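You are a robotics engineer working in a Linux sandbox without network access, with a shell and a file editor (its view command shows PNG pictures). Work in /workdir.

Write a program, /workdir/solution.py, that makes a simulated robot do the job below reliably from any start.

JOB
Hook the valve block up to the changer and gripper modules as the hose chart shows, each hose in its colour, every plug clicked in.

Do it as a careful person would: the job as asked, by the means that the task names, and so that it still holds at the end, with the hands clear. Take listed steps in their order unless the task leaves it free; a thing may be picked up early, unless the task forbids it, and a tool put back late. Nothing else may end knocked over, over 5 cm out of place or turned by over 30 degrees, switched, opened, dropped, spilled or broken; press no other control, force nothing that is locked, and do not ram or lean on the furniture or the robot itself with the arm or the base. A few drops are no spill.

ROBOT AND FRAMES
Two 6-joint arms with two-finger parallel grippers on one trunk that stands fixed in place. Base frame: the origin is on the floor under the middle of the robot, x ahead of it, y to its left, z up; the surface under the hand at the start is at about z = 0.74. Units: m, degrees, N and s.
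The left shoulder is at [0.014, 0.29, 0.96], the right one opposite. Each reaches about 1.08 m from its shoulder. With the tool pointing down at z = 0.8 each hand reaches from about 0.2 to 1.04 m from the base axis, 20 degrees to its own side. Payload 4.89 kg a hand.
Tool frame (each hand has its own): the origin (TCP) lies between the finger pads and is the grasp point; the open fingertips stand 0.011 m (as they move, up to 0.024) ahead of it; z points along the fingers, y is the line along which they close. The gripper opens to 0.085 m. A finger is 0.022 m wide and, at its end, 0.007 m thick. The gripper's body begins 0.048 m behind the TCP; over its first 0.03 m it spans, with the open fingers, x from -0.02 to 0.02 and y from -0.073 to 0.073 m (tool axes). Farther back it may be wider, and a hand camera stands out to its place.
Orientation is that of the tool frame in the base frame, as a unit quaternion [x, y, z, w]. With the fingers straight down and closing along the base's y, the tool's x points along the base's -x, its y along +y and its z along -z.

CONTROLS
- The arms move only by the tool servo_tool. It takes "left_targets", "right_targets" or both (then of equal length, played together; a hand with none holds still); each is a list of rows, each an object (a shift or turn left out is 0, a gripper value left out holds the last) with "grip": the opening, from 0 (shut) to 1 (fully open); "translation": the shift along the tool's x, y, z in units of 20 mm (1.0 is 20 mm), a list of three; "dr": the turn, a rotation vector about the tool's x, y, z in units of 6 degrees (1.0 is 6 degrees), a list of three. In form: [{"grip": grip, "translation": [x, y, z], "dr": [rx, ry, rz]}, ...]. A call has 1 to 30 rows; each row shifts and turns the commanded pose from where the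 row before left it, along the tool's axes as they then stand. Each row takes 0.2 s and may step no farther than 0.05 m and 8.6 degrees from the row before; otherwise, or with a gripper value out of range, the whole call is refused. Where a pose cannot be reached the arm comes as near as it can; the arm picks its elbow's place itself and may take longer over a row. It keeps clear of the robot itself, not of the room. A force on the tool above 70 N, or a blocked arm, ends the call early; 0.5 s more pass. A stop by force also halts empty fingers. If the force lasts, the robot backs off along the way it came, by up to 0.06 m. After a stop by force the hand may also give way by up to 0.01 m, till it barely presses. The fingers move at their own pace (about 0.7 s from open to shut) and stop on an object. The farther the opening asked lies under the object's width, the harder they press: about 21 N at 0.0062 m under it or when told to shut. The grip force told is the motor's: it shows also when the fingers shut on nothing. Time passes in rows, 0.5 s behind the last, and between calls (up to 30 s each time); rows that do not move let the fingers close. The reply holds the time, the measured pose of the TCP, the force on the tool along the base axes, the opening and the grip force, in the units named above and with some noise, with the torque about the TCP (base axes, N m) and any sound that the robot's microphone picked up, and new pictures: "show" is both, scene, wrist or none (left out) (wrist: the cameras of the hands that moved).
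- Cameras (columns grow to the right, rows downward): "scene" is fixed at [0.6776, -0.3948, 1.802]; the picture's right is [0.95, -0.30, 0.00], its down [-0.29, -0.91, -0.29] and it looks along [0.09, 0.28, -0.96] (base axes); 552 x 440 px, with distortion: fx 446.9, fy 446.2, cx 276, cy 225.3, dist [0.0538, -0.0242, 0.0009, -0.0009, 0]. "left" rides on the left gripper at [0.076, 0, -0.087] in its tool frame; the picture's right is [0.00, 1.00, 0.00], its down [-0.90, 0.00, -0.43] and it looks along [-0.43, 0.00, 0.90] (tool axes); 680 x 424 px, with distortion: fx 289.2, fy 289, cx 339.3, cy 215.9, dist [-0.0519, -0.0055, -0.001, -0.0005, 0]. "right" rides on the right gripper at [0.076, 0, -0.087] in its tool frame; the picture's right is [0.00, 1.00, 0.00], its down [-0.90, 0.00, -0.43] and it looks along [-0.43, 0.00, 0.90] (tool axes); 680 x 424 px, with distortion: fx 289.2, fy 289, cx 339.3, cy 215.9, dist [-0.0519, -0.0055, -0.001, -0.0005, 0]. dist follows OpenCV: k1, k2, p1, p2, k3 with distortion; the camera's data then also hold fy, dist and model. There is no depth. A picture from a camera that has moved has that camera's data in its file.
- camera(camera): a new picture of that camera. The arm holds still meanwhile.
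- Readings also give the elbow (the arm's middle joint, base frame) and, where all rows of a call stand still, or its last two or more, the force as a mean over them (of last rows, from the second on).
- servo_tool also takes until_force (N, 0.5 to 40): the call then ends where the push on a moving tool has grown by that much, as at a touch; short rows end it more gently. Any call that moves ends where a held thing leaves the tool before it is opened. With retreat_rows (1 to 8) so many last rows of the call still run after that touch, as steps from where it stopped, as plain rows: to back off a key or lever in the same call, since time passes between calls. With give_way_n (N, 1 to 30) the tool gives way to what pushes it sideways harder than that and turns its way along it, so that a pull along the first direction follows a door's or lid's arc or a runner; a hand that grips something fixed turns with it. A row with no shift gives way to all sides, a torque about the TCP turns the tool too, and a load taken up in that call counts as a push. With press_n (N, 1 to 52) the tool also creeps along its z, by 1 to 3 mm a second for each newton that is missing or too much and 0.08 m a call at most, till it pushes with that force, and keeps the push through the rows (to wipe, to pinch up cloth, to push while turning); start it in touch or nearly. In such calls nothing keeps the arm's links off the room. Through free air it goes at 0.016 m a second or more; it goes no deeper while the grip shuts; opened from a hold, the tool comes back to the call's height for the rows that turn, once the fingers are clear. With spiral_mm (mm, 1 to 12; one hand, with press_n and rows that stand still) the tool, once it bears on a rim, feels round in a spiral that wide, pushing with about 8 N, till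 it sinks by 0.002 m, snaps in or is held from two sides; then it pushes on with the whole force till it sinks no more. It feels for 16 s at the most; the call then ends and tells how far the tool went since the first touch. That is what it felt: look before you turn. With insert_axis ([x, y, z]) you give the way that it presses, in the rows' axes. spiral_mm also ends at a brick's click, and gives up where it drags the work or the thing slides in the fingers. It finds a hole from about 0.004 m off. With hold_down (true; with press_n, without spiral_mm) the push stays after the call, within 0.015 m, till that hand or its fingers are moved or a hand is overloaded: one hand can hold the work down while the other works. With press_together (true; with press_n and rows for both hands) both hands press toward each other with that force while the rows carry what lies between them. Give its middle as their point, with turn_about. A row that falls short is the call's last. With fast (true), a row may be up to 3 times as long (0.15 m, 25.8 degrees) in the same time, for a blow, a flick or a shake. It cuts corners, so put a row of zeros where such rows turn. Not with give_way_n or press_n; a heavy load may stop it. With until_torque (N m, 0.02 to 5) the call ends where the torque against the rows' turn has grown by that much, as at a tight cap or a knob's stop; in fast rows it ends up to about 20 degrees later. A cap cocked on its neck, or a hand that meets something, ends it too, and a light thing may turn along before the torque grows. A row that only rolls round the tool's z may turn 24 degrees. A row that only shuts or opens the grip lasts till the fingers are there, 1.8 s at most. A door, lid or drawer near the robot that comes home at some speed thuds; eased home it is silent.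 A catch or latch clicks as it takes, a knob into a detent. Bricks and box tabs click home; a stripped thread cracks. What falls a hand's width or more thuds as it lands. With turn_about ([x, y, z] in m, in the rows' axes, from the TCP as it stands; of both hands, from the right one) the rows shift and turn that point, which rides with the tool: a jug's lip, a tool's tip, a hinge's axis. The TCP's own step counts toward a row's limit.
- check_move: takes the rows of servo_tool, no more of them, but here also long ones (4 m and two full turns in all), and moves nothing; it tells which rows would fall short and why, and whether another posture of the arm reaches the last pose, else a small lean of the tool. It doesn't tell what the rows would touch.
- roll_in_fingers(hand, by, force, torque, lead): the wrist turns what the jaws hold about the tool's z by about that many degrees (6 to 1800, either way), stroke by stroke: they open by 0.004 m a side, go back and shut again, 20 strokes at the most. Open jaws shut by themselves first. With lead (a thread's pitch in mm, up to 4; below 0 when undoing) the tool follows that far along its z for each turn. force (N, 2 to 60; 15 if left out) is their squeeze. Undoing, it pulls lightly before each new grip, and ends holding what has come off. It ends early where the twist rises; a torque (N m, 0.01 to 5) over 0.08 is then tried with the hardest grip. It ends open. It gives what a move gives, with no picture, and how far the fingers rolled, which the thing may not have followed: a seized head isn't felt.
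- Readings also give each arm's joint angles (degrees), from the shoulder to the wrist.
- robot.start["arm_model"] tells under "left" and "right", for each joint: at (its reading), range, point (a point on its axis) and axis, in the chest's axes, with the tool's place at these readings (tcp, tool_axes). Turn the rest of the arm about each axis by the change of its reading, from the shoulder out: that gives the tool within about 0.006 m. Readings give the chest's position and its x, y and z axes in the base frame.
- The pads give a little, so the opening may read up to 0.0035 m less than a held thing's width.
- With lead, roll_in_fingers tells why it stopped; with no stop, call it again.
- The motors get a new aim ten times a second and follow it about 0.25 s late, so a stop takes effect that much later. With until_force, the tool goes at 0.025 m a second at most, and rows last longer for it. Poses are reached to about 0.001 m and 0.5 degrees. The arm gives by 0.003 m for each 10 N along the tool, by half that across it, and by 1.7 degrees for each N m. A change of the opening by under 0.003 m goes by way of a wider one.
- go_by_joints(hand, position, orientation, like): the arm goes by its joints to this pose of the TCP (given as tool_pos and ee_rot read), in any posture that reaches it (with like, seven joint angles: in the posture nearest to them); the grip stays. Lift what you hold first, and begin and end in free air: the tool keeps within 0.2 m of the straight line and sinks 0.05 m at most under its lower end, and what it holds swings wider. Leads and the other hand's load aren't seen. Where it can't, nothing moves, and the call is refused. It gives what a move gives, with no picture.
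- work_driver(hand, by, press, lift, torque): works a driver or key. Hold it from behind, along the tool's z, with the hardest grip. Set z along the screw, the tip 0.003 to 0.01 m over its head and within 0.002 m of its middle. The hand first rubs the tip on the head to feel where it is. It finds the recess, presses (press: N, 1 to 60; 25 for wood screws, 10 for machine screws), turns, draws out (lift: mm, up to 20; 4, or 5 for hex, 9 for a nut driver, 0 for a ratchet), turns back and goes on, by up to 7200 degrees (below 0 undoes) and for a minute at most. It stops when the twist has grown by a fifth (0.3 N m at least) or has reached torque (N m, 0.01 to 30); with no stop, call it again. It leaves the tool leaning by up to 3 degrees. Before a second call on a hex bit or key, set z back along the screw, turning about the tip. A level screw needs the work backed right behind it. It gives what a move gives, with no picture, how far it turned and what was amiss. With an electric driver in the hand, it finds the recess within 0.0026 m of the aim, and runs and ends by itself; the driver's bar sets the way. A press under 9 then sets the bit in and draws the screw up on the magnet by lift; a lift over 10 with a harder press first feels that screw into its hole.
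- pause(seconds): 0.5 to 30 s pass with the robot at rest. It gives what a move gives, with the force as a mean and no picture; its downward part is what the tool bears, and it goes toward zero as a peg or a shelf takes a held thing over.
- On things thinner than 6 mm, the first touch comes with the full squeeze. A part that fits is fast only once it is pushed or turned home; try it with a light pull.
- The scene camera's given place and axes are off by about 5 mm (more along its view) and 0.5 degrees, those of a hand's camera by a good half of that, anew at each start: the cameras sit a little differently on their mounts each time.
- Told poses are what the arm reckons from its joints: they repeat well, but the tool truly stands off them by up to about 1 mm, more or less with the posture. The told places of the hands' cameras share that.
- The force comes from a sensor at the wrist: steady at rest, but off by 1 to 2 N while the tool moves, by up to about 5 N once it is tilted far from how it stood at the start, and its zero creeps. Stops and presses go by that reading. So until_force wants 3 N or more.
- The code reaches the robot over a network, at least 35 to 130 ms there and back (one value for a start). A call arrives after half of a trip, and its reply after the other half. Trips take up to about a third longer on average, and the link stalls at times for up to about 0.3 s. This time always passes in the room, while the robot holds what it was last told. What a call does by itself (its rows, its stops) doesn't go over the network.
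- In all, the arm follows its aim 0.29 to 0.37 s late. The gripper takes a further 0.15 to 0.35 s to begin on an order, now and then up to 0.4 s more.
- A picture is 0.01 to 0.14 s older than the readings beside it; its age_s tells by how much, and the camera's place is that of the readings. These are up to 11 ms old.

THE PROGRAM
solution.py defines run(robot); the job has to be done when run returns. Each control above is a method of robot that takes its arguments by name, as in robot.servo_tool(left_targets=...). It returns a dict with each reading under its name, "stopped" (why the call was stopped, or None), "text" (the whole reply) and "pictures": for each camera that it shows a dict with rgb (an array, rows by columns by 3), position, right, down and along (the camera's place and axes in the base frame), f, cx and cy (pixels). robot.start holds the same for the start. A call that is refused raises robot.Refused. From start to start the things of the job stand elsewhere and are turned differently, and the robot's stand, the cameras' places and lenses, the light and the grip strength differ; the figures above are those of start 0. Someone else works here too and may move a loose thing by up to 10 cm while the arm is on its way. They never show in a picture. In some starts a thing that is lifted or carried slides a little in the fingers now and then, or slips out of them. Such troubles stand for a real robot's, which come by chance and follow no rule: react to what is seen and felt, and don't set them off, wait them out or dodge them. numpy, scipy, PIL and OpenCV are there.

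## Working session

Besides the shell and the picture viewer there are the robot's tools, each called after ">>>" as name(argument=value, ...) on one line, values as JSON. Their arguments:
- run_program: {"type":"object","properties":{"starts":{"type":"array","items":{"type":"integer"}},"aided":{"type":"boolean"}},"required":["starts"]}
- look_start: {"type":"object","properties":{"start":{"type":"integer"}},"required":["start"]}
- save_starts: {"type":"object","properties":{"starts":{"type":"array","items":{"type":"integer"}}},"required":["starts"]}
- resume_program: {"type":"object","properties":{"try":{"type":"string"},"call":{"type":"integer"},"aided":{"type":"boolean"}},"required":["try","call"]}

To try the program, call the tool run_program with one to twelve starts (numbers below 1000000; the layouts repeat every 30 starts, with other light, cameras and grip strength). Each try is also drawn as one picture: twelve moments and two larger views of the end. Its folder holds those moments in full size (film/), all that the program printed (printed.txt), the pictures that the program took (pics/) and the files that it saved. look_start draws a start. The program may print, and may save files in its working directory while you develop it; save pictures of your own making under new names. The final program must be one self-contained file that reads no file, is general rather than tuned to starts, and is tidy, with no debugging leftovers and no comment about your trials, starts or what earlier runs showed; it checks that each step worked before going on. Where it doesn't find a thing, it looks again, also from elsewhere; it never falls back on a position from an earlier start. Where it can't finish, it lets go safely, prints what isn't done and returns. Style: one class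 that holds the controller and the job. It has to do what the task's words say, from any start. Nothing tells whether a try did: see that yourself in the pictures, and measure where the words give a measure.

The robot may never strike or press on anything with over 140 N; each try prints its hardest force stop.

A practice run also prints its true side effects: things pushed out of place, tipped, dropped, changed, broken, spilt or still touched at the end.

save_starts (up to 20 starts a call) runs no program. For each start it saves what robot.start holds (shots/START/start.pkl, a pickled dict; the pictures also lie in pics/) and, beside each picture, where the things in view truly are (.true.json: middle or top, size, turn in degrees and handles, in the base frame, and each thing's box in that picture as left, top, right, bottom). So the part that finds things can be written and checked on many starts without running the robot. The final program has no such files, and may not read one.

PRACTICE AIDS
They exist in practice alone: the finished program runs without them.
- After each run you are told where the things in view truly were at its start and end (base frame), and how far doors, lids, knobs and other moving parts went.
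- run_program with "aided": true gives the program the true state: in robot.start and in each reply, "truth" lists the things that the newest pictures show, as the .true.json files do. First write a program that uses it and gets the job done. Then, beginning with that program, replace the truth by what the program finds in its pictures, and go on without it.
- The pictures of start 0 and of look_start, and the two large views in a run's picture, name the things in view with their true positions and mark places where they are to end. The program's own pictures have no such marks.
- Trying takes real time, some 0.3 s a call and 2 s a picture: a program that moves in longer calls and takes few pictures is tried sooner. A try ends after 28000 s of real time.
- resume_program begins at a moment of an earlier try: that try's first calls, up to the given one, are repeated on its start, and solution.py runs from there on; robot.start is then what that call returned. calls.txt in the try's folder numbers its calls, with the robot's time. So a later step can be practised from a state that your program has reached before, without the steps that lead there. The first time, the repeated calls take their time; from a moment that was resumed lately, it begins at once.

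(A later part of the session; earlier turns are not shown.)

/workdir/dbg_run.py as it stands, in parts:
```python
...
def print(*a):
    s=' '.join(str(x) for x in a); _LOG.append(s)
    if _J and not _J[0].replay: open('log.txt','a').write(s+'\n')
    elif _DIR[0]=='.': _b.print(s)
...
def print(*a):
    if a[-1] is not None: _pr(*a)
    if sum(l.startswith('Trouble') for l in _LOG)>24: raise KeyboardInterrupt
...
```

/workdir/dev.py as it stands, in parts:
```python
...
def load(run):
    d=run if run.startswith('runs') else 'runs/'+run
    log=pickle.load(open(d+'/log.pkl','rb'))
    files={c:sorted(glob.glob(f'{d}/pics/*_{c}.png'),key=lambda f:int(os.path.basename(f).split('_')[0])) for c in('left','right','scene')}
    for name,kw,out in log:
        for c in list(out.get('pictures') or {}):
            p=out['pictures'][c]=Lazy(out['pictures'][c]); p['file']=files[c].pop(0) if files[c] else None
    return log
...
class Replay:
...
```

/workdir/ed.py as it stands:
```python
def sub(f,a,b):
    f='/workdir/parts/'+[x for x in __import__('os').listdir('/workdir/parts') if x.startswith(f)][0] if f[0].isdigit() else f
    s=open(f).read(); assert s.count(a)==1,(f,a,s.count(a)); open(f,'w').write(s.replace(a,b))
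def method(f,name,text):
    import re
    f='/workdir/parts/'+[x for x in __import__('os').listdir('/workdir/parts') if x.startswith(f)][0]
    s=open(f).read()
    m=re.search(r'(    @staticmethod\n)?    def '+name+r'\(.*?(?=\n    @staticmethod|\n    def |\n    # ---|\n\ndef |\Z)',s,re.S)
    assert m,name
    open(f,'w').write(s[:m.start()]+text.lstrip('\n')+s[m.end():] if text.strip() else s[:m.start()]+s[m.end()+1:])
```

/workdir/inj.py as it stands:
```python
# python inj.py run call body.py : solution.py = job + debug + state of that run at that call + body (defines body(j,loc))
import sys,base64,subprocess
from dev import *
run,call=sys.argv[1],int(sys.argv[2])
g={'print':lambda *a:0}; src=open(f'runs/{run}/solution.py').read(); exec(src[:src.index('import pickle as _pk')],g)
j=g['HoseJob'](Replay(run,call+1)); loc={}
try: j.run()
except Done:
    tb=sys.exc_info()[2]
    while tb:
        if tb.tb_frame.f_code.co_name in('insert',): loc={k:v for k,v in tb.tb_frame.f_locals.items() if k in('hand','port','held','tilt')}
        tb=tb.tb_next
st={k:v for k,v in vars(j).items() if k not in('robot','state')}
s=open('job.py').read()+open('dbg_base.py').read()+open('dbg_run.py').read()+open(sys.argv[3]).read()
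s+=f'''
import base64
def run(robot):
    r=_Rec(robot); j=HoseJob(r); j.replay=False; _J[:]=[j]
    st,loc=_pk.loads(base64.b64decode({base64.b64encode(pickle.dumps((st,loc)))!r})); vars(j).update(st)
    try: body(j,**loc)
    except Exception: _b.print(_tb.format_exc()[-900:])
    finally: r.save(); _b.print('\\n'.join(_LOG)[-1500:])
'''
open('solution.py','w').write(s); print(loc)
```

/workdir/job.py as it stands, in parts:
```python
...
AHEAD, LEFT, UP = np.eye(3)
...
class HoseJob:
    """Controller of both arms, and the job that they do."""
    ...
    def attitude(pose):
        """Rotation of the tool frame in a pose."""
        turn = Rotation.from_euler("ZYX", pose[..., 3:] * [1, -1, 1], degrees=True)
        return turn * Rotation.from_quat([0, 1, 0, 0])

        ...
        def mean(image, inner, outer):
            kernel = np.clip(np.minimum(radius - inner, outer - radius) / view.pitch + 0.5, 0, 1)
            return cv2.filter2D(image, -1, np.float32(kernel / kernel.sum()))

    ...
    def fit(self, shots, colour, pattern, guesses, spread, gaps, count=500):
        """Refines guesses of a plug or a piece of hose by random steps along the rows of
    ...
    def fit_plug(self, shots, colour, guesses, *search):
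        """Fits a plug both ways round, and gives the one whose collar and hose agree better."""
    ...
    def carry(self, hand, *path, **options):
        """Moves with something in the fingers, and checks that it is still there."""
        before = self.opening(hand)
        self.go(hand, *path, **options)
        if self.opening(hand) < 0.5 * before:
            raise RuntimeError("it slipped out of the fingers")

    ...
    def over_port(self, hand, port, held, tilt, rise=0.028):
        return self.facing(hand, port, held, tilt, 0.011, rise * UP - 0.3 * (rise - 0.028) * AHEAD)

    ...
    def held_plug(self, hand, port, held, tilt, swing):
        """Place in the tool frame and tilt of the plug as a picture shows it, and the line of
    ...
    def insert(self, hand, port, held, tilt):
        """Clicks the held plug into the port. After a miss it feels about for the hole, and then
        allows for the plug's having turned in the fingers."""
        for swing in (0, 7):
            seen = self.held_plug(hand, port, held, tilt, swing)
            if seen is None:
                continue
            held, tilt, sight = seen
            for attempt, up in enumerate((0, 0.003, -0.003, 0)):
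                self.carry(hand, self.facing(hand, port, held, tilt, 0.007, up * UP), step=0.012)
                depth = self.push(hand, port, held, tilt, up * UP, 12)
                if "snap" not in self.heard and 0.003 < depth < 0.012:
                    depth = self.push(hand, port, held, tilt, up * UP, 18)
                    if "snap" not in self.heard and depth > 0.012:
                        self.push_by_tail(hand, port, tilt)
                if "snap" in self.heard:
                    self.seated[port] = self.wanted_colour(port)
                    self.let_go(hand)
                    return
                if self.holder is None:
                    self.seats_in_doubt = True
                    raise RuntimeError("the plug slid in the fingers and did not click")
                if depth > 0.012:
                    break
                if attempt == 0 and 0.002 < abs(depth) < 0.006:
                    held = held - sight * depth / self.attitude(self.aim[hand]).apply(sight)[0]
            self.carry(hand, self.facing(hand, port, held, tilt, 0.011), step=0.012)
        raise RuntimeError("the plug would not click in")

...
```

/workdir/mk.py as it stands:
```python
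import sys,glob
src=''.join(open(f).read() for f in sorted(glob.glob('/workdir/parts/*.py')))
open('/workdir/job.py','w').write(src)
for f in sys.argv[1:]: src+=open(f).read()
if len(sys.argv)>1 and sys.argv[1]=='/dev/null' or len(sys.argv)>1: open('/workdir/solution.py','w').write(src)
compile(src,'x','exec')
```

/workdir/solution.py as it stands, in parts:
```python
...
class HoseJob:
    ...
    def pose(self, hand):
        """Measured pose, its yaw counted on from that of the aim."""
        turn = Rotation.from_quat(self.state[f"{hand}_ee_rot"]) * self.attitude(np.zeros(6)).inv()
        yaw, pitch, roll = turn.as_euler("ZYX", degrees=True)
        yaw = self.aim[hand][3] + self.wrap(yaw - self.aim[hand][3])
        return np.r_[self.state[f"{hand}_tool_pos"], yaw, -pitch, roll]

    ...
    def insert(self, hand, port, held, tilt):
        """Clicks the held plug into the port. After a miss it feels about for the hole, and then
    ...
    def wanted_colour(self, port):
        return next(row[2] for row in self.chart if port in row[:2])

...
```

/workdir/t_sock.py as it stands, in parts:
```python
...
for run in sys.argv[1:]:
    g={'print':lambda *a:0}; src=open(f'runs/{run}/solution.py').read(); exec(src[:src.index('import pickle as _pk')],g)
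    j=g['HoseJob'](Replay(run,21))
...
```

```bash
cd /workdir; cat > tmp/ms2.py <<'E'
import sys,glob,cv2,numpy as np
ims=[]
for a in sys.argv[1:]:
    r,ns=a.split(':')
    for n in ns.split(','):
        f=sorted(glob.glob(f'runs/{r}/pics/{int(n):03d}_*.png'))[0]
        im=cv2.imread(f)[170:370,270:410]; im=np.uint8(np.clip(im*1.3,0,255)); im=cv2.resize(im[::-1,::-1],None,fx=1.7,fy=1.7,interpolation=cv2.INTER_CUBIC)
        cv2.putText(im,f'{r[1:3]}/{r[-2:]}:{n}',(3,14),0,0.5,(0,255,0),1); ims.append(im)
while len(ims)%5: ims.append(ims[0]*0)
cv2.imwrite('tmp/a.png',np.vstack([np.hstack(ims[i:i+5]) for i in range(0,len(ims),5)]))
E
ls runs/022_start64/pics | grep png | awk -F_ '$1>345 && $1<420' | tr '\n' ' '; python tmp/ms2.py 022_start62:401,411,428 021_start62:464,478 022_start64:313,314,280 021_start62:440,588; cat dev.py | head -60
```

```text
347_left.png 349_left.png 350_left.png 351_left.png 369_left.png 371_left.png 372_left.png 373_left.png 380_left.png 390_left.png 390_right.png 391_left.png 391_right.png 394_right.png 395_right.png 406_right.png 413_right.png 414_right.png 416_left.png 417_left.png import pickle,glob,json,cv2,numpy as np,importlib,os,sys,time
import job
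from job import *
np.set_printoptions(suppress=True,precision=4,linewidth=170)
class Lazy(dict):
    def __missing__(s,k):
        if k=='rgb': return cv2.imread(s['file'])[:,:,::-1].copy()
        raise KeyError(k)
def load(run):
    d=run if run.startswith('runs') else 'runs/'+run
    log=pickle.load(open(d+'/log.pkl','rb'))
    files={c:sorted(glob.glob(f'{d}/pics/*_{c}.png'),key=lambda f:int(os.path.basename(f).split('_')[0])) for c in('left','right','scene')}
    for name,kw,out in log:
        for c in list(out.get('pictures') or {}):
            p=out['pictures'][c]=Lazy(out['pictures'][c]); p['file']=files[c].pop(0) if files[c] else None
    return log
class Done(BaseException): pass
class Replay:
    class Refused(Exception): pass
    def __init__(s,run,stop=None,strict=True):
        s.log=load(run); s.start=s.log[0][2]; s.i=0; s.stop=stop or len(s.log); s.strict=strict
    def __getattr__(s,name):
        def call(**kw):
            s.i+=1
            if s.i>=min(s.stop,len(s.log)): raise Done()
            n,k,out=s.log[s.i]
            if n!=name or set(k)!=set(kw):
                print('DIVERGED at',s.i,n,list(k),name,list(kw)); raise Done()
            return out
        return call
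def pics(log,hand=None):
    return [(c,p) for n,k,o in log[1:] for c,p in (o.get('pictures') or {}).items() if hand in(None,c)]
def u8(a): return np.clip(a,0,255).astype(np.uint8)
def save(name,rgb): cv2.imwrite(name,np.ascontiguousarray(u8(rgb)[:,:,::-1]))
def tile(ims,cols):
    h=max(i.shape[0] for i in ims); w=max(i.shape[1] for i in ims); out=[]
    for i in ims:
        c=np.zeros((h,w,3),np.uint8); c[:i.shape[0],:i.shape[1]]=u8(i if i.ndim==3 else np.dstack([i]*3)); out.append(c)
    while len(out)%cols: out.append(np.zeros((h,w,3),np.uint8))
    return np.vstack([np.hstack(out[i:i+cols]) for i in range(0,len(out),cols)])
def big(a,s): return cv2.resize(np.ascontiguousarray(a),None,fx=s,fy=s,interpolation=cv2.INTER_CUBIC if s>1 else cv2.INTER_AREA)
if os.path.exists('/workdir/tmp/a.png'): os.remove('/workdir/tmp/a.png')
```

View /workdir/tmp/a.png

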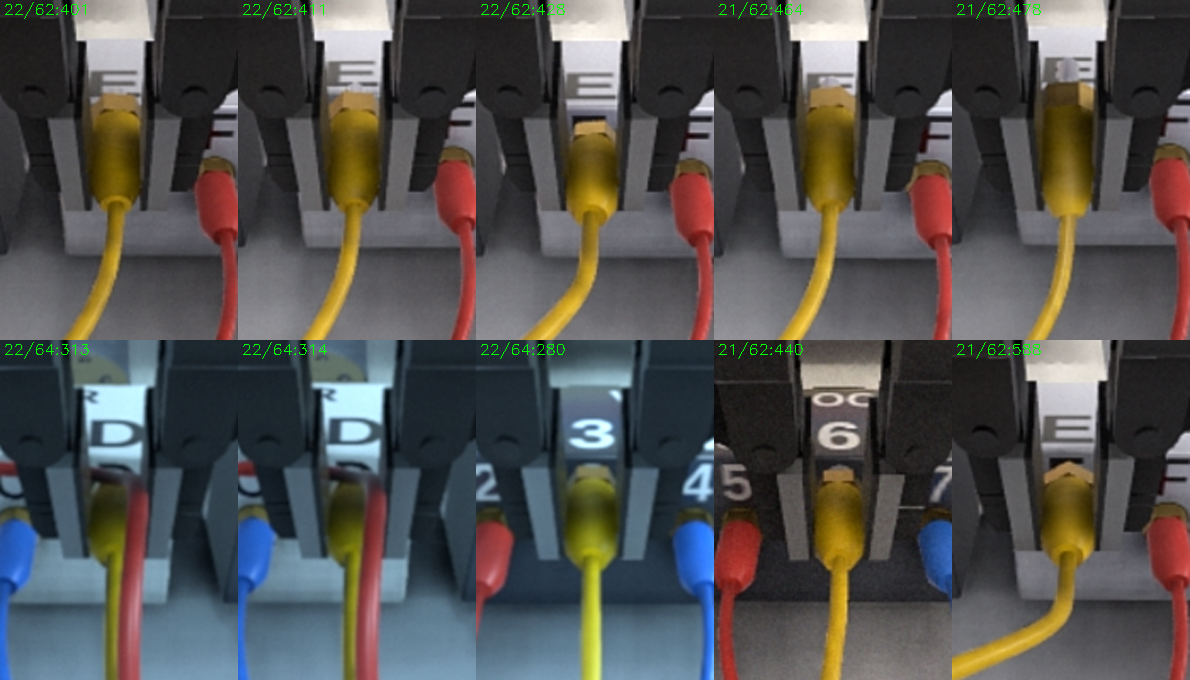

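```bash
cd /workdir; nproc; cat > tmp/heldstat.py <<'E'
import sys; sys.path.insert(0,'/workdir')
from dev import *
import copy
run=sys.argv[1]
g={'print':lambda *a:0}; src=open(f'runs/{run}/solution.py').read(); exec(src[:src.index('import pickle as _pk')],g)
H=g['HoseJob']; old=H.held_plug; rec=[]
def hp(s,hand,port,held,tilt,swing):
    out=old(s,hand,port,held,tilt,swing)
    shot=s.shot(hand,s.state['pictures'][hand]); shot.rgb=np.float16(shot.rgb)
    rec.append(dict(run=run,call=s.robot.i,hand=hand,port=port,colour=s.wanted_colour(port),held=held,tilt=tilt,swing=swing,pose=s.pose(hand),shot=vars(shot),out=out,
       heard=[s.robot.log[k][2].get('heard') or '' for k in range(s.robot.i+1,min(s.robot.i+4,len(s.robot.log)))]))
    return out
H.held_plug=hp
j=H(Replay(run))
try: j.run()
except Done: pass
pickle.dump(rec,open(f'tmp/held_{run}.pkl','wb'))
print(run,len(rec),j.robot.i,len(j.robot.log))
E
export OMP_NUM_THREADS=1 OPENBLAS_NUM_THREADS=1; time (ls runs | grep -E "^(019|022)" | xargs -P 4 -n 1 python tmp/heldstat.py)
```

```text
2
019_start51 18 365 366
019_start50 18 371 372
019_start48 18 428 429
019_start49 18 412 413
019_start52 18 356 357
019_start54 18 361 362
019_start53 18 369 370
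019_start55 18 380 381
019_start56 18 361 362
019_start59 18 362 363
019_start58 18 362 363
019_start57 18 420 421
022_start61 18 429 430
022_start62 20 388 389
022_start64 20 458 459
real	5m36.580s
user	10m42.359s
sys	0m18.091s
```

```bash
cd /workdir; cat > tmp/heldfit.py <<'E'
import sys; sys.path.insert(0,'/workdir')
from dev import *
j=HoseJob.__new__(HoseJob); j.random=np.random.default_rng(0)
R=[r for f in sorted(glob.glob('tmp/held_*.pkl')) for r in pickle.load(open(f,'rb'))]
res=[]
for r in R:
    shot=Record(**r['shot']); shot.rgb=np.float32(shot.rgb); shot.maps=None
    pose,held,tilt=r['pose'],r['held'],r['tilt']
    back=j.attitude(pose).inv(); at=pose[:3]+back.inv().apply(held); sight=(at-shot.eye)/np.linalg.norm(at-shot.eye)
    o=[]
    for swing in (0,12):
        spread=[[*0.003*np.cross(sight,LEFT),0,0],[*0.001*LEFT,0,0],[0,0,0,0,swing]]
        p=j.fit([shot],r['colour'],j.plug_pattern,[*at,pose[3],pose[4]-tilt],spread,(2.5,1.8,1.2,0.9,0.7,0.7))
        o+=[p.score,p.pitch,1000*(p.at-at)@np.cross(sight,LEFT)]
    ok=any('snap' in h for h in r['heard'])
    res.append((r['run'],r['call'],r['colour'],tilt,ok,*o))
pickle.dump(res,open('tmp/heldfit.pkl','wb'))
for c in range(3):
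    a=np.array([x[5:] for x in res if x[2]==c and x[4]]); print(c,len(a),'score',a[:,0].mean().round(2),a[:,0].min().round(2),'pitch',a[:,4].mean().round(1),a[:,4].std().round(1),a[:,4].min().round(),a[:,4].max().round(),'gain',np.percentile(a[:,3]-a[:,0],[50,95,100]).round(2))
for x in res:
    if not x[4] or abs(x[9])>11 or x[8]-x[5]>0.09: print(x[0],x[1],x[2],round(x[3]),x[4],np.round(x[5:],2))
E
python tmp/heldfit.py
```

```text
0 90 score 0.65 0.54 pitch -0.7 2.7 -6.0 7.0 gain [0.01 0.03 0.05]
1 85 score 0.58 0.5 pitch -4.7 3.0 -14.0 4.0 gain [0.02 0.05 0.07]
2 90 score 0.63 0.46 pitch 0.5 2.5 -4.0 12.0 gain [0.01 0.03 0.11]
019_start48 110 1 20 False [  0.48   0.17  -1.59   0.55 -10.69  -2.38]
019_start48 399 1 28 True [  0.5    0.13  -0.14   0.52 -14.2   -4.91]
019_start52 143 1 20 False [  0.55   0.04   0.33   0.62 -17.76  -4.83]
019_start54 146 1 20 False [  0.51   0.15  -0.71   0.59 -15.07  -4.99]
019_start57 347 1 20 False [0.57 0.03 1.05 0.57 0.48 1.04]
022_start61 138 2 20 True [ 0.62  0.15  0.27  0.73 12.19  0.36]
022_start62 350 1 20 False [ 0.55 -0.19  4.48  0.65 15.87  6.18]
022_start62 360 1 20 False [ 0.55  0.04 -0.56  0.67 19.96  1.3 ]
022_start64 266 1 20 False [  0.34  -0.19  -4.01   0.36 -42.05  -6.27]
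022_start64 267 1 20 False [  0.33  -0.19  -3.3    0.35 -53.54  -4.39]
022_start64 330 1 20 False [ 0.58  0.15 -1.6   0.59  4.19 -1.35]
```

```bash
cd /workdir; diff job.py tmp/job_v4.py && echo same; python - <<'E'
from ed import *
method('60','held_plug','''    def held_plug(self, hand, port, held, tilt, margin):
        """Place in the tool frame and tilt of the plug as a picture shows it, and the line of
        sight, along which its place stays uncertain; None if it doesn't show there. It counts
        as turned in the fingers if that agrees with the picture better by a margin."""
        self.carry(hand, self.over_port(hand, port, held, tilt), step=0.025, rest=1, show="wrist")
        shot, pose = self.shot(hand, self.state["pictures"][hand]), self.pose(hand)
        back = self.attitude(pose).inv()
        at = pose[:3] + back.inv().apply(held)
        sight = (at - shot.eye) / np.linalg.norm(at - shot.eye)
        slides = [[*0.003 * np.cross(sight, LEFT), 0, 0], [*0.001 * LEFT, 0, 0]]
        level, turned = (self.fit_plug([shot], self.wanted_colour(port), [*at, pose[3], pose[4] - tilt],
                                       slides + [[0, 0, 0, 0, swing]], (2.5, 1.8, 1.2, 0.9, 0.7, 0.7))
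                         for swing in (0, 10))
        plug = turned if turned.score > level.score + margin else level
        if plug.score < 0.35 or not -3 < pose[4] - plug.pitch < 46 or abs(plug.yaw) > 90:
            return None
        return back.apply(plug.at - pose[:3]) * [1, 0, 1], pose[4] - plug.pitch, back.apply(sight)
''')
sub('60','''        """Clicks the held plug into the port. After a miss it feels about for the hole, and then
        allows for the plug's having turned in the fingers."""
        for swing in (0, 7):
            seen = self.held_plug(hand, port, held, tilt, swing)
''','''        """Clicks the held plug into the port. After a miss it feels about for the hole, and then
        looks anew how the plug sits in the fingers."""
        for margin in (0.09, 0):
            seen = self.held_plug(hand, port, held, tilt, margin)
''')
E
python mk.py; diff tmp/job_v4.py job.py; cat tmp/body1.py; cat > tmp/body5.py <<'E'

def body(j, hand, port, held, tilt):
    j.insert(hand, port, held, tilt)
    print('seated', len(j.seated))
E
python inj.py 022_start62 349 tmp/body5.py
```

```text
same
962c962
<     def held_plug(self, hand, port, held, tilt, swing):
---
>     def held_plug(self, hand, port, held, tilt, margin):
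964c964,965
<         sight, along which its place stays uncertain; None if it doesn't show there."""
---
>         sight, along which its place stays uncertain; None if it doesn't show there. It counts
>         as turned in the fingers if that agrees with the picture better by a margin."""
970,973c971,976
<         spread = [[*0.003 * np.cross(sight, LEFT), 0, 0], [*0.001 * LEFT, 0, 0], [0, 0, 0, 0, swing]]
<         plug = self.fit_plug([shot], self.wanted_colour(port), [*at, pose[3], pose[4] - tilt],
<                              spread, (2.5, 1.8, 1.2, 0.9, 0.7, 0.7))
<         if plug.score < 0.35 or abs(plug.pitch) > 20 or abs(plug.yaw) > 90:
---
>         slides = [[*0.003 * np.cross(sight, LEFT), 0, 0], [*0.001 * LEFT, 0, 0]]
>         level, turned = (self.fit_plug([shot], self.wanted_colour(port), [*at, pose[3], pose[4] - tilt],
>                                        slides + [[0, 0, 0, 0, swing]], (2.5, 1.8, 1.2, 0.9, 0.7, 0.7))
>                          for swing in (0, 10))
>         plug = turned if turned.score > level.score + margin else level
>         if plug.score < 0.35 or not -3 < pose[4] - plug.pitch < 46 or abs(plug.yaw) > 90:
996,998c999,1001
<         allows for the plug's having turned in the fingers."""
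<         for swing in (0, 7):
<             seen = self.held_plug(hand, port, held, tilt, swing)
---
>         looks anew how the plug sits in the fingers."""
>         for margin in (0.09, 0):
>             seen = self.held_plug(hand, port, held, tilt, margin)
def body(j,hand,port,held,tilt):
    sv=j.servo
    def servo(rows,**o):
        o['show']='wrist'; r=sv(rows,**o); print(np.round(j.pose(hand),4),j.force(hand),j.opening(hand),j.heard or '-'); return r
    j.servo=servo
    j.push_by_tail(hand,port,tilt)
    j.let_go(hand)
    j.look_from(hand,j.viewpoint(j.ports[port]-0.015*AHEAD,0.2,0,60,0.06),grip=1)
{'hand': 'right', 'port': 13, 'held': array([-0.0051,  0.    ,  0.0237]), 'tilt': np.float64(20.0)}
```

>>> resume_program(try="022_start62", call=349)

```text
start 62: the program ran to its end; ended at 1070 s after 6 calls; force stops 0; side effects: none; picture: runs/023_start62/film.png
truly, at the start (base frame, m): blue hose middle [0.708, -0.001, 0.743]; blue plug middle [0.836, 0.026, 0.747], turned -87.0 degrees; blue plug middle [0.838, -0.018, 0.747], turned -87.0 degrees; red hose middle [0.684, 0.208, 0.745]; red plug middle [0.816, 0.199, 0.747], turned -99.0 degrees; red plug middle [0.804, 0.155, 0.747], turned -103.0 degrees; yellow hose middle [0.807, 0.413, 0.743]; yellow plug middle [0.935, 0.441, 0.747], turned -87.0 degrees; yellow plug middle [0.937, 0.397, 0.747], turned -87.0 degrees; blue hose middle [0.619, -0.322, 0.743]; blue plug middle [0.75, -0.312, 0.747], turned -96.0 degrees; blue plug middle [0.746, -0.356, 0.747], turned -96.0 degrees; red hose middle [0.709, 0.108, 0.743]; red plug middle [0.84, 0.119, 0.747], turned -95.0 degrees; red plug middle [0.837, 0.075, 0.747], turned -95.0 degrees; yellow hose middle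 [0.621, 0.228, 0.743]
truly, at the end (base frame, m): blue hose middle [0.768, 0.225, 0.76]; blue plug middle [0.894, 0.289, 0.78], turned -90.0 degrees; blue plug middle [0.894, 0.155, 0.78], turned -90.0 degrees; red hose middle [0.775, 0.223, 0.757]; red plug middle [0.894, 0.324, 0.78], turned -90.0 degrees; red plug middle [0.894, 0.12, 0.78], turned -90.0 degrees; yellow hose middle [0.785, -0.112, 0.77]; yellow plug middle [0.894, -0.02, 0.78], turned -90.0 degrees; yellow plug middle [0.894, -0.19, 0.78], turned 90.0 degrees; blue hose middle [0.784, -0.191, 0.764]; blue plug middle [0.894, -0.055, 0.78], turned -90.0 degrees; blue plug middle [0.894, -0.33, 0.78], turned -90.0 degrees; red hose middle [0.772, -0.177, 0.756]; red plug middle [0.894, -0.09, 0.78], turned -90.0 degrees; red plug middle [0.894, -0.26, 0.78], turned -90.0 degrees; yellow hose middle [0.768, 0.154, 0.758]
  [1] held_plug [-0.0045,-0.0,-0.0034] tilt 4 was 20
  [3] push 0.0065 
  [4] push 0.0095 snap
seated 18
```

```bash
cd /workdir; python mk.py; cp job.py solution.py; cp job.py tmp/job_v5.py; awk 'length>120' solution.py; grep -n -E "open\(|pickle|debug|truth" solution.py; tail -5 solution.py
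```

```text
            print("Not done: the hoses of valves", *(self.chart.index(row) + 1 for row in self.open_rows()))


def run(robot):
    HoseJob(robot).run()
```

>>> run_program(starts=[72,73,74,75,76,77,78,79,80,81,82,83])

```text
start 72: the program ran to its end; ended at 1107 s after 376 calls; force stops 0; side effects: none; picture: runs/024_start72/film.png
truly, at the start (base frame, m): blue hose middle [0.669, -0.013, 0.744]; blue plug middle [0.794, -0.034, 0.747], turned -110.0 degrees; blue plug middle [0.793, -0.069, 0.747], turned -106.0 degrees; red hose middle [0.633, 0.071, 0.744]; red plug middle [0.766, 0.089, 0.747], turned -88.0 degrees; red plug middle [0.758, 0.033, 0.747], turned -95.0 degrees; yellow hose middle [0.712, 0.336, 0.743]; yellow plug middle [0.839, 0.372, 0.747], turned -84.0 degrees; yellow plug middle [0.844, 0.328, 0.747], turned -84.0 degrees; blue hose middle [0.691, -0.466, 0.743]; blue plug middle [0.797, -0.388, 0.747], turned -63.0 degrees; blue plug middle [0.817, -0.427, 0.747], turned -63.0 degrees; red hose middle [0.715, 0.035, 0.744]; red plug middle [0.834, 0.076, 0.747], turned -87.0 degrees; red plug middle [0.851, 0.035, 0.747], turned -81.0 degrees; yellow hose middle [0.655, 0.214, 0.743]
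truly, at the end (base frame, m): blue hose middle [0.768, 0.176, 0.76]; blue plug middle [0.894, 0.24, 0.78], turned -90.0 degrees; blue plug middle [0.894, 0.105, 0.78], turned -90.0 degrees; red hose middle [0.779, -0.154, 0.762]; red plug middle [0.894, -0.034, 0.78], turned -92.0 degrees; red plug middle [0.894, -0.275, 0.78], turned -90.0 degrees; yellow hose middle [0.769, 0.112, 0.76]; yellow plug middle [0.894, 0.17, 0.78], turned -90.0 degrees; yellow plug middle [0.894, 0.035, 0.78], turned -90.0 degrees; blue hose middle [0.784, 0.096, 0.767]; blue plug middle [0.894, 0.0, 0.78], turned -90.0 degrees; blue plug middle [0.893, 0.205, 0.779], turned -90.0 degrees; red hose middle [0.775, 0.172, 0.759]; red plug middle [0.894, 0.275, 0.78], turned -90.0 degrees; red plug middle [0.894, 0.07, 0.78], turned -90.0 degrees; yellow hose middle [0.787, -0.154, 0.76]
Trouble: a move ended early: stopped in row 4 (left hand): the force on the tool changed by as much as was asked; the commanded pose now lies on the row's line, as far along as the tool got.

start 73: the program ran to its end; ended at 1139 s after 381 calls; force stops 0; side effects: none; picture: runs/024_start73/film.png
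truly, at the start (base frame, m): blue hose middle [0.717, -0.06, 0.743]; blue plug middle [0.847, -0.039, 0.747], turned -91.0 degrees; blue plug middle [0.847, -0.083, 0.747], turned -91.0 degrees; red hose middle [0.661, 0.108, 0.743]; red plug middle [0.787, 0.146, 0.747], turned -83.0 degrees; red plug middle [0.792, 0.103, 0.747], turned -83.0 degrees; yellow hose middle [0.697, 0.32, 0.743]; yellow plug middle [0.828, 0.325, 0.747], turned -98.0 degrees; yellow plug middle [0.823, 0.281, 0.747], turned -98.0 degrees; blue hose middle [0.614, -0.312, 0.744]; blue plug middle [0.729, -0.358, 0.747], turned -127.0 degrees; blue plug middle [0.717, -0.406, 0.747], turned -126.0 degrees; red hose middle [0.667, 0.006, 0.743]; red plug middle [0.788, 0.06, 0.747], turned -76.0 degrees; red plug middle [0.798, 0.017, 0.747], turned -76.0 degrees; yellow hose middle [0.725, 0.191, 0.743]
truly, at the end (base frame, m): blue hose middle [0.768, 0.173, 0.759]; blue plug middle [0.894, 0.239, 0.78], turned -90.0 degrees; blue plug middle [0.894, 0.105, 0.78], turned -90.0 degrees; red hose middle [0.775, 0.173, 0.758]; red plug middle [0.894, 0.274, 0.78], turned -90.0 degrees; red plug middle [0.894, 0.07, 0.78], turned -90.0 degrees; yellow hose middle [0.768, 0.102, 0.76]; yellow plug middle [0.894, 0.169, 0.78], turned -90.0 degrees; yellow plug middle [0.894, 0.035, 0.78], turned -90.0 degrees; blue hose middle [0.859, 0.125, 0.777]; blue plug middle [0.894, 0.204, 0.78], turned -91.0 degrees; blue plug middle [0.894, 0.0, 0.78], turned -91.0 degrees; red hose middle [0.771, -0.229, 0.761]; red plug middle [0.894, -0.14, 0.78], turned -90.0 degrees; red plug middle [0.894, -0.31, 0.78], turned -90.0 degrees; yellow hose middle [0.772, -0.144, 0.761]
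Trouble: the plug would not click in.

start 74: the program ran to its end; ended at 1171 s after 386 calls; force stops 0; side effects: none; picture: runs/024_start74/film.png
truly, at the start (base frame, m): blue hose middle [0.686, -0.109, 0.743]; blue plug middle [0.815, -0.085, 0.747], turned -89.0 degrees; blue plug middle [0.816, -0.129, 0.747], turned -89.0 degrees; red hose middle [0.644, 0.096, 0.744]; red plug middle [0.763, 0.073, 0.747], turned -115.0 degrees; red plug middle [0.768, 0.034, 0.747], turned -110.0 degrees; yellow hose middle [0.692, 0.293, 0.743]; yellow plug middle [0.823, 0.299, 0.747], turned -97.0 degrees; yellow plug middle [0.818, 0.255, 0.747], turned -97.0 degrees; blue hose middle [0.79, -0.588, 0.743]; blue plug middle [0.88, -0.492, 0.747], turned -53.0 degrees; blue plug middle [0.907, -0.527, 0.747], turned -53.0 degrees; red hose middle [0.733, 0.0, 0.743]; red plug middle [0.862, 0.036, 0.747], turned -93.0 degrees; red plug middle [0.859, -0.008, 0.747], turned -93.0 degrees; yellow hose middle [0.634, 0.149, 0.744]
truly, at the end (base frame, m): blue hose middle [0.769, 0.125, 0.757]; blue plug middle [0.894, 0.19, 0.78], turned -90.0 degrees; blue plug middle [0.894, 0.055, 0.78], turned -90.0 degrees; red hose middle [0.8, 0.107, 0.776]; red plug middle [0.894, 0.225, 0.78], turned -90.0 degrees; red plug middle [0.894, 0.02, 0.78], turned 91.0 degrees; yellow hose middle [0.768, 0.049, 0.759]; yellow plug middle [0.894, 0.12, 0.78], turned -90.0 degrees; yellow plug middle [0.894, -0.015, 0.78], turned -90.0 degrees; blue hose middle [0.785, -0.292, 0.761]; blue plug middle [0.894, -0.155, 0.78], turned -90.0 degrees; blue plug middle [0.894, -0.43, 0.78], turned -90.0 degrees; red hose middle [0.779, -0.212, 0.765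]; red plug middle [0.894, -0.085, 0.78], turned -90.0 degrees; red plug middle [0.894, -0.325, 0.78], turned -90.0 degrees; yellow hose middle [0.77, -0.314, 0.762]
Trouble: the plug can't be got at.

start 75: the program ran to its end; ended at 1144 s after 401 calls; force stops 0; side effects: none; picture: runs/024_start75/film.png
truly, at the start (base frame, m): blue hose middle [0.73, 0.018, 0.743]; blue plug middle [0.862, 0.022, 0.747], turned -98.0 degrees; blue plug middle [0.856, -0.022, 0.747], turned -98.0 degrees; red hose middle [0.664, 0.206, 0.743]; red plug middle [0.795, 0.196, 0.747], turned -104.0 degrees; red plug middle [0.784, 0.153, 0.747], turned -104.0 degrees; yellow hose middle [0.861, 0.355, 0.748]; yellow plug middle [0.962, 0.424, 0.747], turned -51.0 degrees; yellow plug middle [0.99, 0.39, 0.747], turned -51.0 degrees; blue hose middle [0.653, -0.327, 0.744]; blue plug middle [0.783, -0.339, 0.747], turned -103.0 degrees; blue plug middle [0.775, -0.38, 0.747], turned -107.0 degrees; red hose middle [0.727, 0.084, 0.743]; red plug middle [0.857, 0.101, 0.747], turned -92.0 degrees; red plug middle [0.856, 0.057, 0.747], turned -92.0 degrees; yellow hose middle [0.735, 0.388, 0.743]
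truly, at the end (base frame, m): blue hose middle [0.768, 0.221, 0.759]; blue plug middle [0.894, 0.29, 0.78], turned -90.0 degrees; blue plug middle [0.894, 0.155, 0.78], turned -90.0 degrees; red hose middle [0.774, 0.223, 0.762]; red plug middle [0.893, 0.325, 0.779], turned -89.0 degrees; red plug middle [0.894, 0.12, 0.78], turned -90.0 degrees; yellow hose middle [0.77, 0.17, 0.758]; yellow plug middle [0.893, 0.22, 0.779], turned -89.0 degrees; yellow plug middle [0.893, 0.085, 0.779], turned -90.0 degrees; blue hose middle [0.784, -0.191, 0.762]; blue plug middle [0.893, -0.055, 0.779], turned -89.0 degrees; blue plug middle [0.894, -0.33, 0.78], turned -90.0 degrees; red hose middle [0.772, -0.18, 0.758]; red plug middle [0.894, -0.09, 0.78], turned -147.0 degrees; red plug middle [0.894, -0.26, 0.78], turned -90.0 degrees; yellow hose middle [0.785, -0.111, 0.769]
Trouble: something is in the fingers' way.
Trouble: something is in the fingers' way.

start 76: the program ran to its end; ended at 1093 s after 371 calls; force stops 0; side effects: none; picture: runs/024_start76/film.png
truly, at the start (base frame, m): blue hose middle [0.659, -0.011, 0.743]; blue plug middle [0.787, 0.02, 0.747], turned -86.0 degrees; blue plug middle [0.79, -0.024, 0.747], turned -86.0 degrees; red hose middle [0.654, 0.171, 0.743]; red plug middle [0.784, 0.187, 0.747], turned -93.0 degrees; red plug middle [0.782, 0.143, 0.747], turned -93.0 degrees; yellow hose middle [0.638, 0.349, 0.744]; yellow plug middle [0.764, 0.389, 0.747], turned -80.0 degrees; yellow plug middle [0.767, 0.355, 0.747], turned -80.0 degrees; blue hose middle [0.641, -0.351, 0.743]; blue plug middle [0.771, -0.33, 0.747], turned -91.0 degrees; blue plug middle [0.77, -0.374, 0.747], turned -90.0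 degrees; red hose middle [0.736, 0.086, 0.743]; red plug middle [0.866, 0.1, 0.747], turned -93.0 degrees; red plug middle [0.864, 0.056, 0.747], turned -93.0 degrees; yellow hose middle [0.655, 0.283, 0.743]
truly, at the end (base frame, m): blue hose middle [0.774, 0.155, 0.761]; blue plug middle [0.894, 0.255, 0.78], turned -90.0 degrees; blue plug middle [0.894, 0.05, 0.78], turned -90.0 degrees; red hose middle [0.774, 0.227, 0.757]; red plug middle [0.894, 0.325, 0.78], turned -90.0 degrees; red plug middle [0.893, 0.121, 0.78], turned -94.0 degrees; yellow hose middle [0.785, -0.105, 0.759]; yellow plug middle [0.894, -0.19, 0.78], turned -90.0 degrees; yellow plug middle [0.894, -0.02, 0.78], turned -90.0 degrees; blue hose middle [0.785, -0.192, 0.762]; blue plug middle [0.894, -0.055, 0.78], turned -90.0 degrees; blue plug middle [0.894, -0.33, 0.78], turned -90.0 degrees; red hose middle [0.77, -0.171, 0.761]; red plug middle [0.894, -0.09, 0.78], turned -90.0 degrees; red plug middle [0.892, -0.26, 0.78], turned -90.0 degrees; yellow hose middle [0.769, 0.141, 0.758]
Trouble: the grip is too shallow to hold.

start 77: the program ran to its end; ended at 1311 s after 480 calls; force stops 0; side effects: none; picture: runs/024_start77/film.png
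truly, at the start (base frame, m): blue hose middle [0.681, 0.157, 0.743]; blue plug middle [0.807, 0.118, 0.747], turned -117.0 degrees; blue plug middle [0.787, 0.078, 0.747], turned -117.0 degrees; red hose middle [0.69, 0.286, 0.744]; red plug middle [0.817, 0.308, 0.747], turned -86.0 degrees; red plug middle [0.821, 0.265, 0.747], turned -97.0 degrees; yellow hose middle [0.816, 0.463, 0.743]; yellow plug middle [0.931, 0.527, 0.747], turned -70.0 degrees; yellow plug middle [0.945, 0.486, 0.747], turned -70.0 degrees; blue hose middle [0.815, -0.387, 0.743]; blue plug middle [0.91, -0.296, 0.747], turned -56.0 degrees; blue plug middle [0.935, -0.332, 0.747], turned -56.0 degrees; red hose middle [0.704, 0.236, 0.743]; red plug middle [0.835, 0.212, 0.747], turned -109.0 degrees; red plug middle [0.816, 0.173, 0.747], turned -105.0 degrees; yellow hose middle [0.664, 0.365, 0.743]
truly, at the end (base frame, m): blue hose middle [0.769, 0.323, 0.756]; blue plug middle [0.894, 0.389, 0.78], turned -90.0 degrees; blue plug middle [0.894, 0.255, 0.78], turned -90.0 degrees; red hose middle [0.774, 0.323, 0.759]; red plug middle [0.893, 0.424, 0.779], turned -89.0 degrees; red plug middle [0.894, 0.22, 0.78], turned -90.0 degrees; yellow hose middle [0.787, 0.25, 0.768]; yellow plug middle [0.893, 0.319, 0.779], turned -89.0 degrees; yellow plug middle [0.894, 0.185, 0.78], turned 90.0 degrees; blue hose middle [0.787, -0.089, 0.767]; blue plug middle [0.894, 0.045, 0.781], turned -91.0 degrees; blue plug middle [0.894, -0.23, 0.78], turned -90.0 degrees; red hose middle [0.779, -0.006, 0.76]; red plug middle [0.894, 0.115, 0.78], turned -89.0 degrees; red plug middle [0.894, -0.125, 0.78], turned -90.0 degrees; yellow hose middle [0.771, -0.008, 0.756]
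Trouble: the grip is too shallow to hold.
Trouble: the grip is too shallow to hold.
Trouble: the plug can't be got at.
Trouble: the plug can't be got at.
Trouble: something is in the fingers' way.
Trouble: something is in the fingers' way.

start 78: the program ran to its end; ended at 1101 s after 363 calls; force stops 0; side effects: none; picture: runs/024_start78/film.png
truly, at the start (base frame, m): blue hose middle [0.67, 0.024, 0.745]; blue plug middle [0.789, 0.08, 0.747], turned -78.0 degrees; blue plug middle [0.801, 0.036, 0.747], turned -71.0 degrees; red hose middle [0.734, 0.229, 0.743]; red plug middle [0.863, 0.254, 0.747], turned -89.0 degrees; red plug middle [0.864, 0.21, 0.747], turned -89.0 degrees; yellow hose middle [0.827, 0.472, 0.743]; yellow plug middle [0.957, 0.49, 0.747], turned -92.0 degrees; yellow plug middle [0.956, 0.446, 0.747], turned -92.0 degrees; blue hose middle [0.7, -0.357, 0.743]; blue plug middle [0.821, -0.305, 0.747], turned -76.0 degrees; blue plug middle [0.832, -0.347, 0.747], turned -76.0 degrees; red hose middle [0.676, 0.109, 0.743]; red plug middle [0.791, 0.173, 0.747], turned -71.0 degrees; red plug middle [0.805, 0.131, 0.747], turned -71.0 degrees; yellow hose middle [0.721, 0.378, 0.743]
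truly, at the end (base frame, m): blue hose middle [0.768, 0.275, 0.762]; blue plug middle [0.894, 0.339, 0.78], turned -90.0 degrees; blue plug middle [0.894, 0.205, 0.78], turned -90.0 degrees; red hose middle [0.775, 0.273, 0.759]; red plug middle [0.894, 0.374, 0.78], turned -90.0 degrees; red plug middle [0.894, 0.17, 0.78], turned -89.0 degrees; yellow hose middle [0.774, -0.048, 0.767]; yellow plug middle [0.894, -0.14, 0.78], turned -90.0 degrees; yellow plug middle [0.894, 0.03, 0.78], turned 90.0 degrees; blue hose middle [0.784, -0.141, 0.764]; blue plug middle [0.894, -0.005, 0.78], turned -90.0 degrees; blue plug middle [0.894, -0.28, 0.78], turned -90.0 degrees; red hose middle [0.771, -0.127, 0.759]; red plug middle [0.894, -0.04, 0.78], turned -90.0 degrees; red plug middle [0.894, -0.21, 0.78], turned -90.0 degrees; yellow hose middle [0.768, 0.2, 0.758]

start 79: the program ran to its end; ended at 1233 s after 398 calls; force stops 0; side effects: none; picture: runs/024_start79/film.png
truly, at the start (base frame, m): blue hose middle [0.67, 0.145, 0.743]; blue plug middle [0.8, 0.123, 0.747], turned -109.0 degrees; blue plug middle [0.786, 0.081, 0.747], turned -109.0 degrees; red hose middle [0.651, 0.261, 0.744]; red plug middle [0.765, 0.339, 0.747], turned -63.0 degrees; red plug middle [0.781, 0.264, 0.747], turned -77.0 degrees; yellow hose middle [0.785, 0.43, 0.743]; yellow plug middle [0.89, 0.509, 0.747], turned -63.0 degrees; yellow plug middle [0.91, 0.469, 0.747], turned -63.0 degrees; blue hose middle [0.827, -0.277, 0.743]; blue plug middle [0.957, -0.3, 0.747], turned -110.0 degrees; blue plug middle [0.942, -0.341, 0.747], turned -110.0 degrees; red hose middle [0.693, 0.223, 0.745]; red plug middle [0.817, 0.219, 0.747], turned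 -107.0 degrees; red plug middle [0.823, 0.179, 0.747], turned -99.0 degrees; yellow hose middle [0.728, 0.299, 0.745]
truly, at the end (base frame, m): blue hose middle [0.774, 0.254, 0.76]; blue plug middle [0.894, 0.354, 0.78], turned -90.0 degrees; blue plug middle [0.894, 0.15, 0.78], turned -90.0 degrees; red hose middle [0.775, 0.323, 0.757]; red plug middle [0.894, 0.424, 0.78], turned -90.0 degrees; red plug middle [0.894, 0.22, 0.78], turned -90.0 degrees; yellow hose middle [0.771, -0.008, 0.758]; yellow plug middle [0.894, 0.08, 0.78], turned -90.0 degrees; yellow plug middle [0.894, -0.09, 0.78], turned -90.0 degrees; blue hose middle [0.784, -0.093, 0.764]; blue plug middle [0.893, 0.045, 0.781], turned -89.0 degrees; blue plug middle [0.894, -0.23, 0.78], turned -90.0 degrees; red hose middle [0.779, 0.0, 0.766]; red plug middle [0.894, -0.125, 0.78], turned 91.0 degrees; red plug middle [0.894, 0.115, 0.78], turned 89.0 degrees; yellow hose middle [0.769, 0.251, 0.766]
Trouble: something is in the fingers' way.

start 80: the program ran to its end; ended at 1084 s after 362 calls; force stops 0; side effects: none; picture: runs/024_start80/film.png
truly, at the start (base frame, m): blue hose middle [0.689, -0.005, 0.743]; blue plug middle [0.818, 0.019, 0.747], turned -89.0 degrees; blue plug middle [0.819, -0.025, 0.747], turned -89.0 degrees; red hose middle [0.661, 0.126, 0.743]; red plug middle [0.769, 0.204, 0.747], turned -63.0 degrees; red plug middle [0.783, 0.169, 0.747], turned -64.0 degrees; yellow hose middle [0.667, 0.39, 0.743]; yellow plug middle [0.797, 0.374, 0.747], turned -107.0 degrees; yellow plug middle [0.784, 0.332, 0.747], turned -107.0 degrees; blue hose middle [0.634, -0.231, 0.743]; blue plug middle [0.765, -0.214, 0.747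], turned -96.0 degrees; blue plug middle [0.762, -0.26, 0.747], turned -95.0 degrees; red hose middle [0.709, 0.07, 0.743]; red plug middle [0.832, 0.108, 0.747], turned -83.0 degrees; red plug middle [0.841, 0.075, 0.747], turned -86.0 degrees; yellow hose middle [0.724, 0.298, 0.743]
truly, at the end (base frame, m): blue hose middle [0.773, 0.155, 0.762]; blue plug middle [0.894, 0.255, 0.78], turned -90.0 degrees; blue plug middle [0.894, 0.05, 0.78], turned -90.0 degrees; red hose middle [0.775, 0.223, 0.759]; red plug middle [0.894, 0.325, 0.78], turned -90.0 degrees; red plug middle [0.894, 0.12, 0.78], turned -89.0 degrees; yellow hose middle [0.784, -0.212, 0.764]; yellow plug middle [0.894, -0.295, 0.78], turned -91.0 degrees; yellow plug middle [0.894, -0.125, 0.78], turned -90.0 degrees; blue hose middle [0.784, -0.193, 0.763]; blue plug middle [0.894, -0.055, 0.78], turned -89.0 degrees; blue plug middle [0.894, -0.33, 0.78], turned -90.0 degrees; red hose middle [0.772, -0.177, 0.756]; red plug middle [0.894, -0.09, 0.78], turned -90.0 degrees; red plug middle [0.894, -0.26, 0.78], turned -90.0 degrees; yellow hose middle [0.768, 0.149, 0.759]

start 81: the program ran to its end; ended at 1421 s after 504 calls; force stops 0; side effects: none; picture: runs/024_start81/film.png
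truly, at the start (base frame, m): blue hose middle [0.66, 0.108, 0.743]; blue plug middle [0.791, 0.125, 0.747], turned -92.0 degrees; blue plug middle [0.789, 0.081, 0.747], turned -92.0 degrees; red hose middle [0.661, 0.263, 0.743]; red plug middle [0.786, 0.304, 0.747], turned -81.0 degrees; red plug middle [0.793, 0.261, 0.747], turned -81.0 degrees; yellow hose middle [0.669, 0.404, 0.743]; yellow plug middle [0.772, 0.486, 0.747], turned -61.0 degrees; yellow plug middle [0.793, 0.447, 0.747], turned -61.0 degrees; blue hose middle [0.708, -0.257, 0.744]; blue plug middle [0.838, -0.244, 0.747], turned -87.0 degrees; blue plug middle [0.837, -0.28, 0.747], turned -94.0 degrees; red hose middle [0.693, 0.191, 0.743]; red plug middle [0.823, 0.211, 0.747], turned -91.0 degrees; red plug middle [0.822, 0.167, 0.747], turned -91.0 degrees; yellow hose middle [0.731, 0.455, 0.747]
truly, at the end (base frame, m): blue hose middle [0.768, 0.323, 0.762]; blue plug middle [0.894, 0.39, 0.78], turned -90.0 degrees; blue plug middle [0.894, 0.255, 0.78], turned -90.0 degrees; red hose middle [0.775, 0.321, 0.76]; red plug middle [0.894, 0.424, 0.78], turned -90.0 degrees; red plug middle [0.894, 0.22, 0.78], turned -90.0 degrees; yellow hose middle [0.768, 0.256, 0.763]; yellow plug middle [0.894, 0.319, 0.78], turned -90.0 degrees; yellow plug middle [0.894, 0.185, 0.78], turned -90.0 degrees; blue hose middle [0.786, -0.09, 0.768]; blue plug middle [0.894, 0.045, 0.78], turned -90.0 degrees; blue plug middle [0.894, -0.23, 0.78], turned -90.0 degrees; red hose middle [0.779, -0.003, 0.761]; red plug middle [0.894, 0.115, 0.78], turned -90.0 degrees; red plug middle [0.894, -0.125, 0.78], turned -90.0 degrees; yellow hose middle [0.772, -0.004, 0.759]
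Trouble: the hose's other end is not in sight.
Trouble: something is in the fingers' way.
Trouble: something is in the fingers' way.
Trouble: the grip is too shallow to hold.
Trouble: the grip is too shallow to hold.
Trouble: the grip is too shallow to hold.

start 82: the program ran to its end; ended at 1147 s after 405 calls; force stops 0; side effects: none; picture: runs/024_start82/film.png
truly, at the start (base frame, m): blue hose middle [0.732, -0.041, 0.743]; blue plug middle [0.861, -0.017, 0.747], turned -89.0 degrees; blue plug middle [0.862, -0.061, 0.747], turned -89.0 degrees; red hose middle [0.682, 0.114, 0.743]; red plug middle [0.815, 0.147, 0.747], turned -82.0 degrees; red plug middle [0.805, 0.104, 0.747], turned -84.0 degrees; yellow hose middle [0.724, 0.328, 0.743]; yellow plug middle [0.849, 0.371, 0.747], turned -81.0 degrees; yellow plug middle [0.856, 0.327, 0.747], turned -81.0 degrees; blue hose middle [0.724, -0.384, 0.743]; blue plug middle [0.851, -0.418, 0.747], turned -114.0 degrees; blue plug middle [0.832, -0.458, 0.747], turned -115.0 degrees; red hose middle [0.661, 0.036, 0.743]; red plug middle [0.782, 0.039, 0.747], turned -103.0 degrees; red plug middle [0.794, -0.001, 0.747], turned -102.0 degrees; yellow hose middle [0.707, 0.23, 0.743]
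truly, at the end (base frame, m): blue hose middle [0.768, 0.175, 0.76]; blue plug middle [0.894, 0.24, 0.78], turned -90.0 degrees; blue plug middle [0.894, 0.105, 0.779], turned -90.0 degrees; red hose middle [0.775, 0.171, 0.758]; red plug middle [0.893, 0.274, 0.78], turned -89.0 degrees; red plug middle [0.894, 0.07, 0.78], turned -90.0 degrees; yellow hose middle [0.769, 0.109, 0.759]; yellow plug middle [0.893, 0.169, 0.779], turned -90.0 degrees; yellow plug middle [0.894, 0.035, 0.78], turned -90.0 degrees; blue hose middle [0.791, 0.097, 0.764]; blue plug middle [0.894, 0.0, 0.78], turned -90.0 degrees; blue plug middle [0.893, 0.204, 0.781], turned -90.0 degrees; red hose middle [0.78, -0.155, 0.76]; red plug middle [0.894, -0.035, 0.78], turned -90.0 degrees; red plug middle [0.894, -0.275, 0.78], turned -90.0 degrees; yellow hose middle [0.786, -0.156, 0.76]
Trouble: something is in the fingers' way.
Trouble: something is in the fingers' way.
Trouble: the fingers missed it.

start 83: the program ran to its end; ended at 1296 s after 435 calls; force stops 0; side effects: none; picture: runs/024_start83/film.png
truly, at the start (base frame, m): blue hose middle [0.733, 0.077, 0.743]; blue plug middle [0.866, 0.078, 0.747], turned -99.0 degrees; blue plug middle [0.856, 0.036, 0.747], turned -99.0 degrees; red hose middle [0.7, 0.227, 0.743]; red plug middle [0.828, 0.256, 0.747], turned -87.0 degrees; red plug middle [0.83, 0.212, 0.747], turned -87.0 degrees; yellow hose middle [0.791, 0.495, 0.743]; yellow plug middle [0.923, 0.49, 0.747], turned -102.0 degrees; yellow plug middle [0.914, 0.447, 0.747], turned -102.0 degrees; blue hose middle [0.778, -0.263, 0.744]; blue plug middle [0.888, -0.317, 0.747], turned -128.0 degrees; blue plug middle [0.875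, -0.363, 0.747], turned -129.0 degrees; red hose middle [0.658, 0.145, 0.743]; red plug middle [0.788, 0.171, 0.747], turned -86.0 degrees; red plug middle [0.787, 0.127, 0.747], turned -90.0 degrees; yellow hose middle [0.723, 0.324, 0.743]
truly, at the end (base frame, m): blue hose middle [0.768, 0.278, 0.76]; blue plug middle [0.894, 0.34, 0.78], turned -90.0 degrees; blue plug middle [0.894, 0.205, 0.78], turned -91.0 degrees; red hose middle [0.779, -0.054, 0.762]; red plug middle [0.894, 0.065, 0.78], turned -90.0 degrees; red plug middle [0.893, -0.175, 0.779], turned -91.0 degrees; yellow hose middle [0.768, 0.203, 0.759]; yellow plug middle [0.894, 0.269, 0.78], turned -90.0 degrees; yellow plug middle [0.894, 0.135, 0.78], turned -90.0 degrees; blue hose middle [0.801, 0.206, 0.77]; blue plug middle [0.893, 0.1, 0.781], turned 90.0 degrees; blue plug middle [0.894, 0.304, 0.78], turned -89.0 degrees; red hose middle [0.771, -0.121, 0.758]; red plug middle [0.894, -0.04, 0.78], turned -90.0 degrees; red plug middle [0.893, -0.21, 0.78], turned -91.0 degrees; yellow hose middle [0.77, -0.055, 0.758]
Trouble: the grip is too shallow to hold.
Trouble: the fingers missed it.
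```

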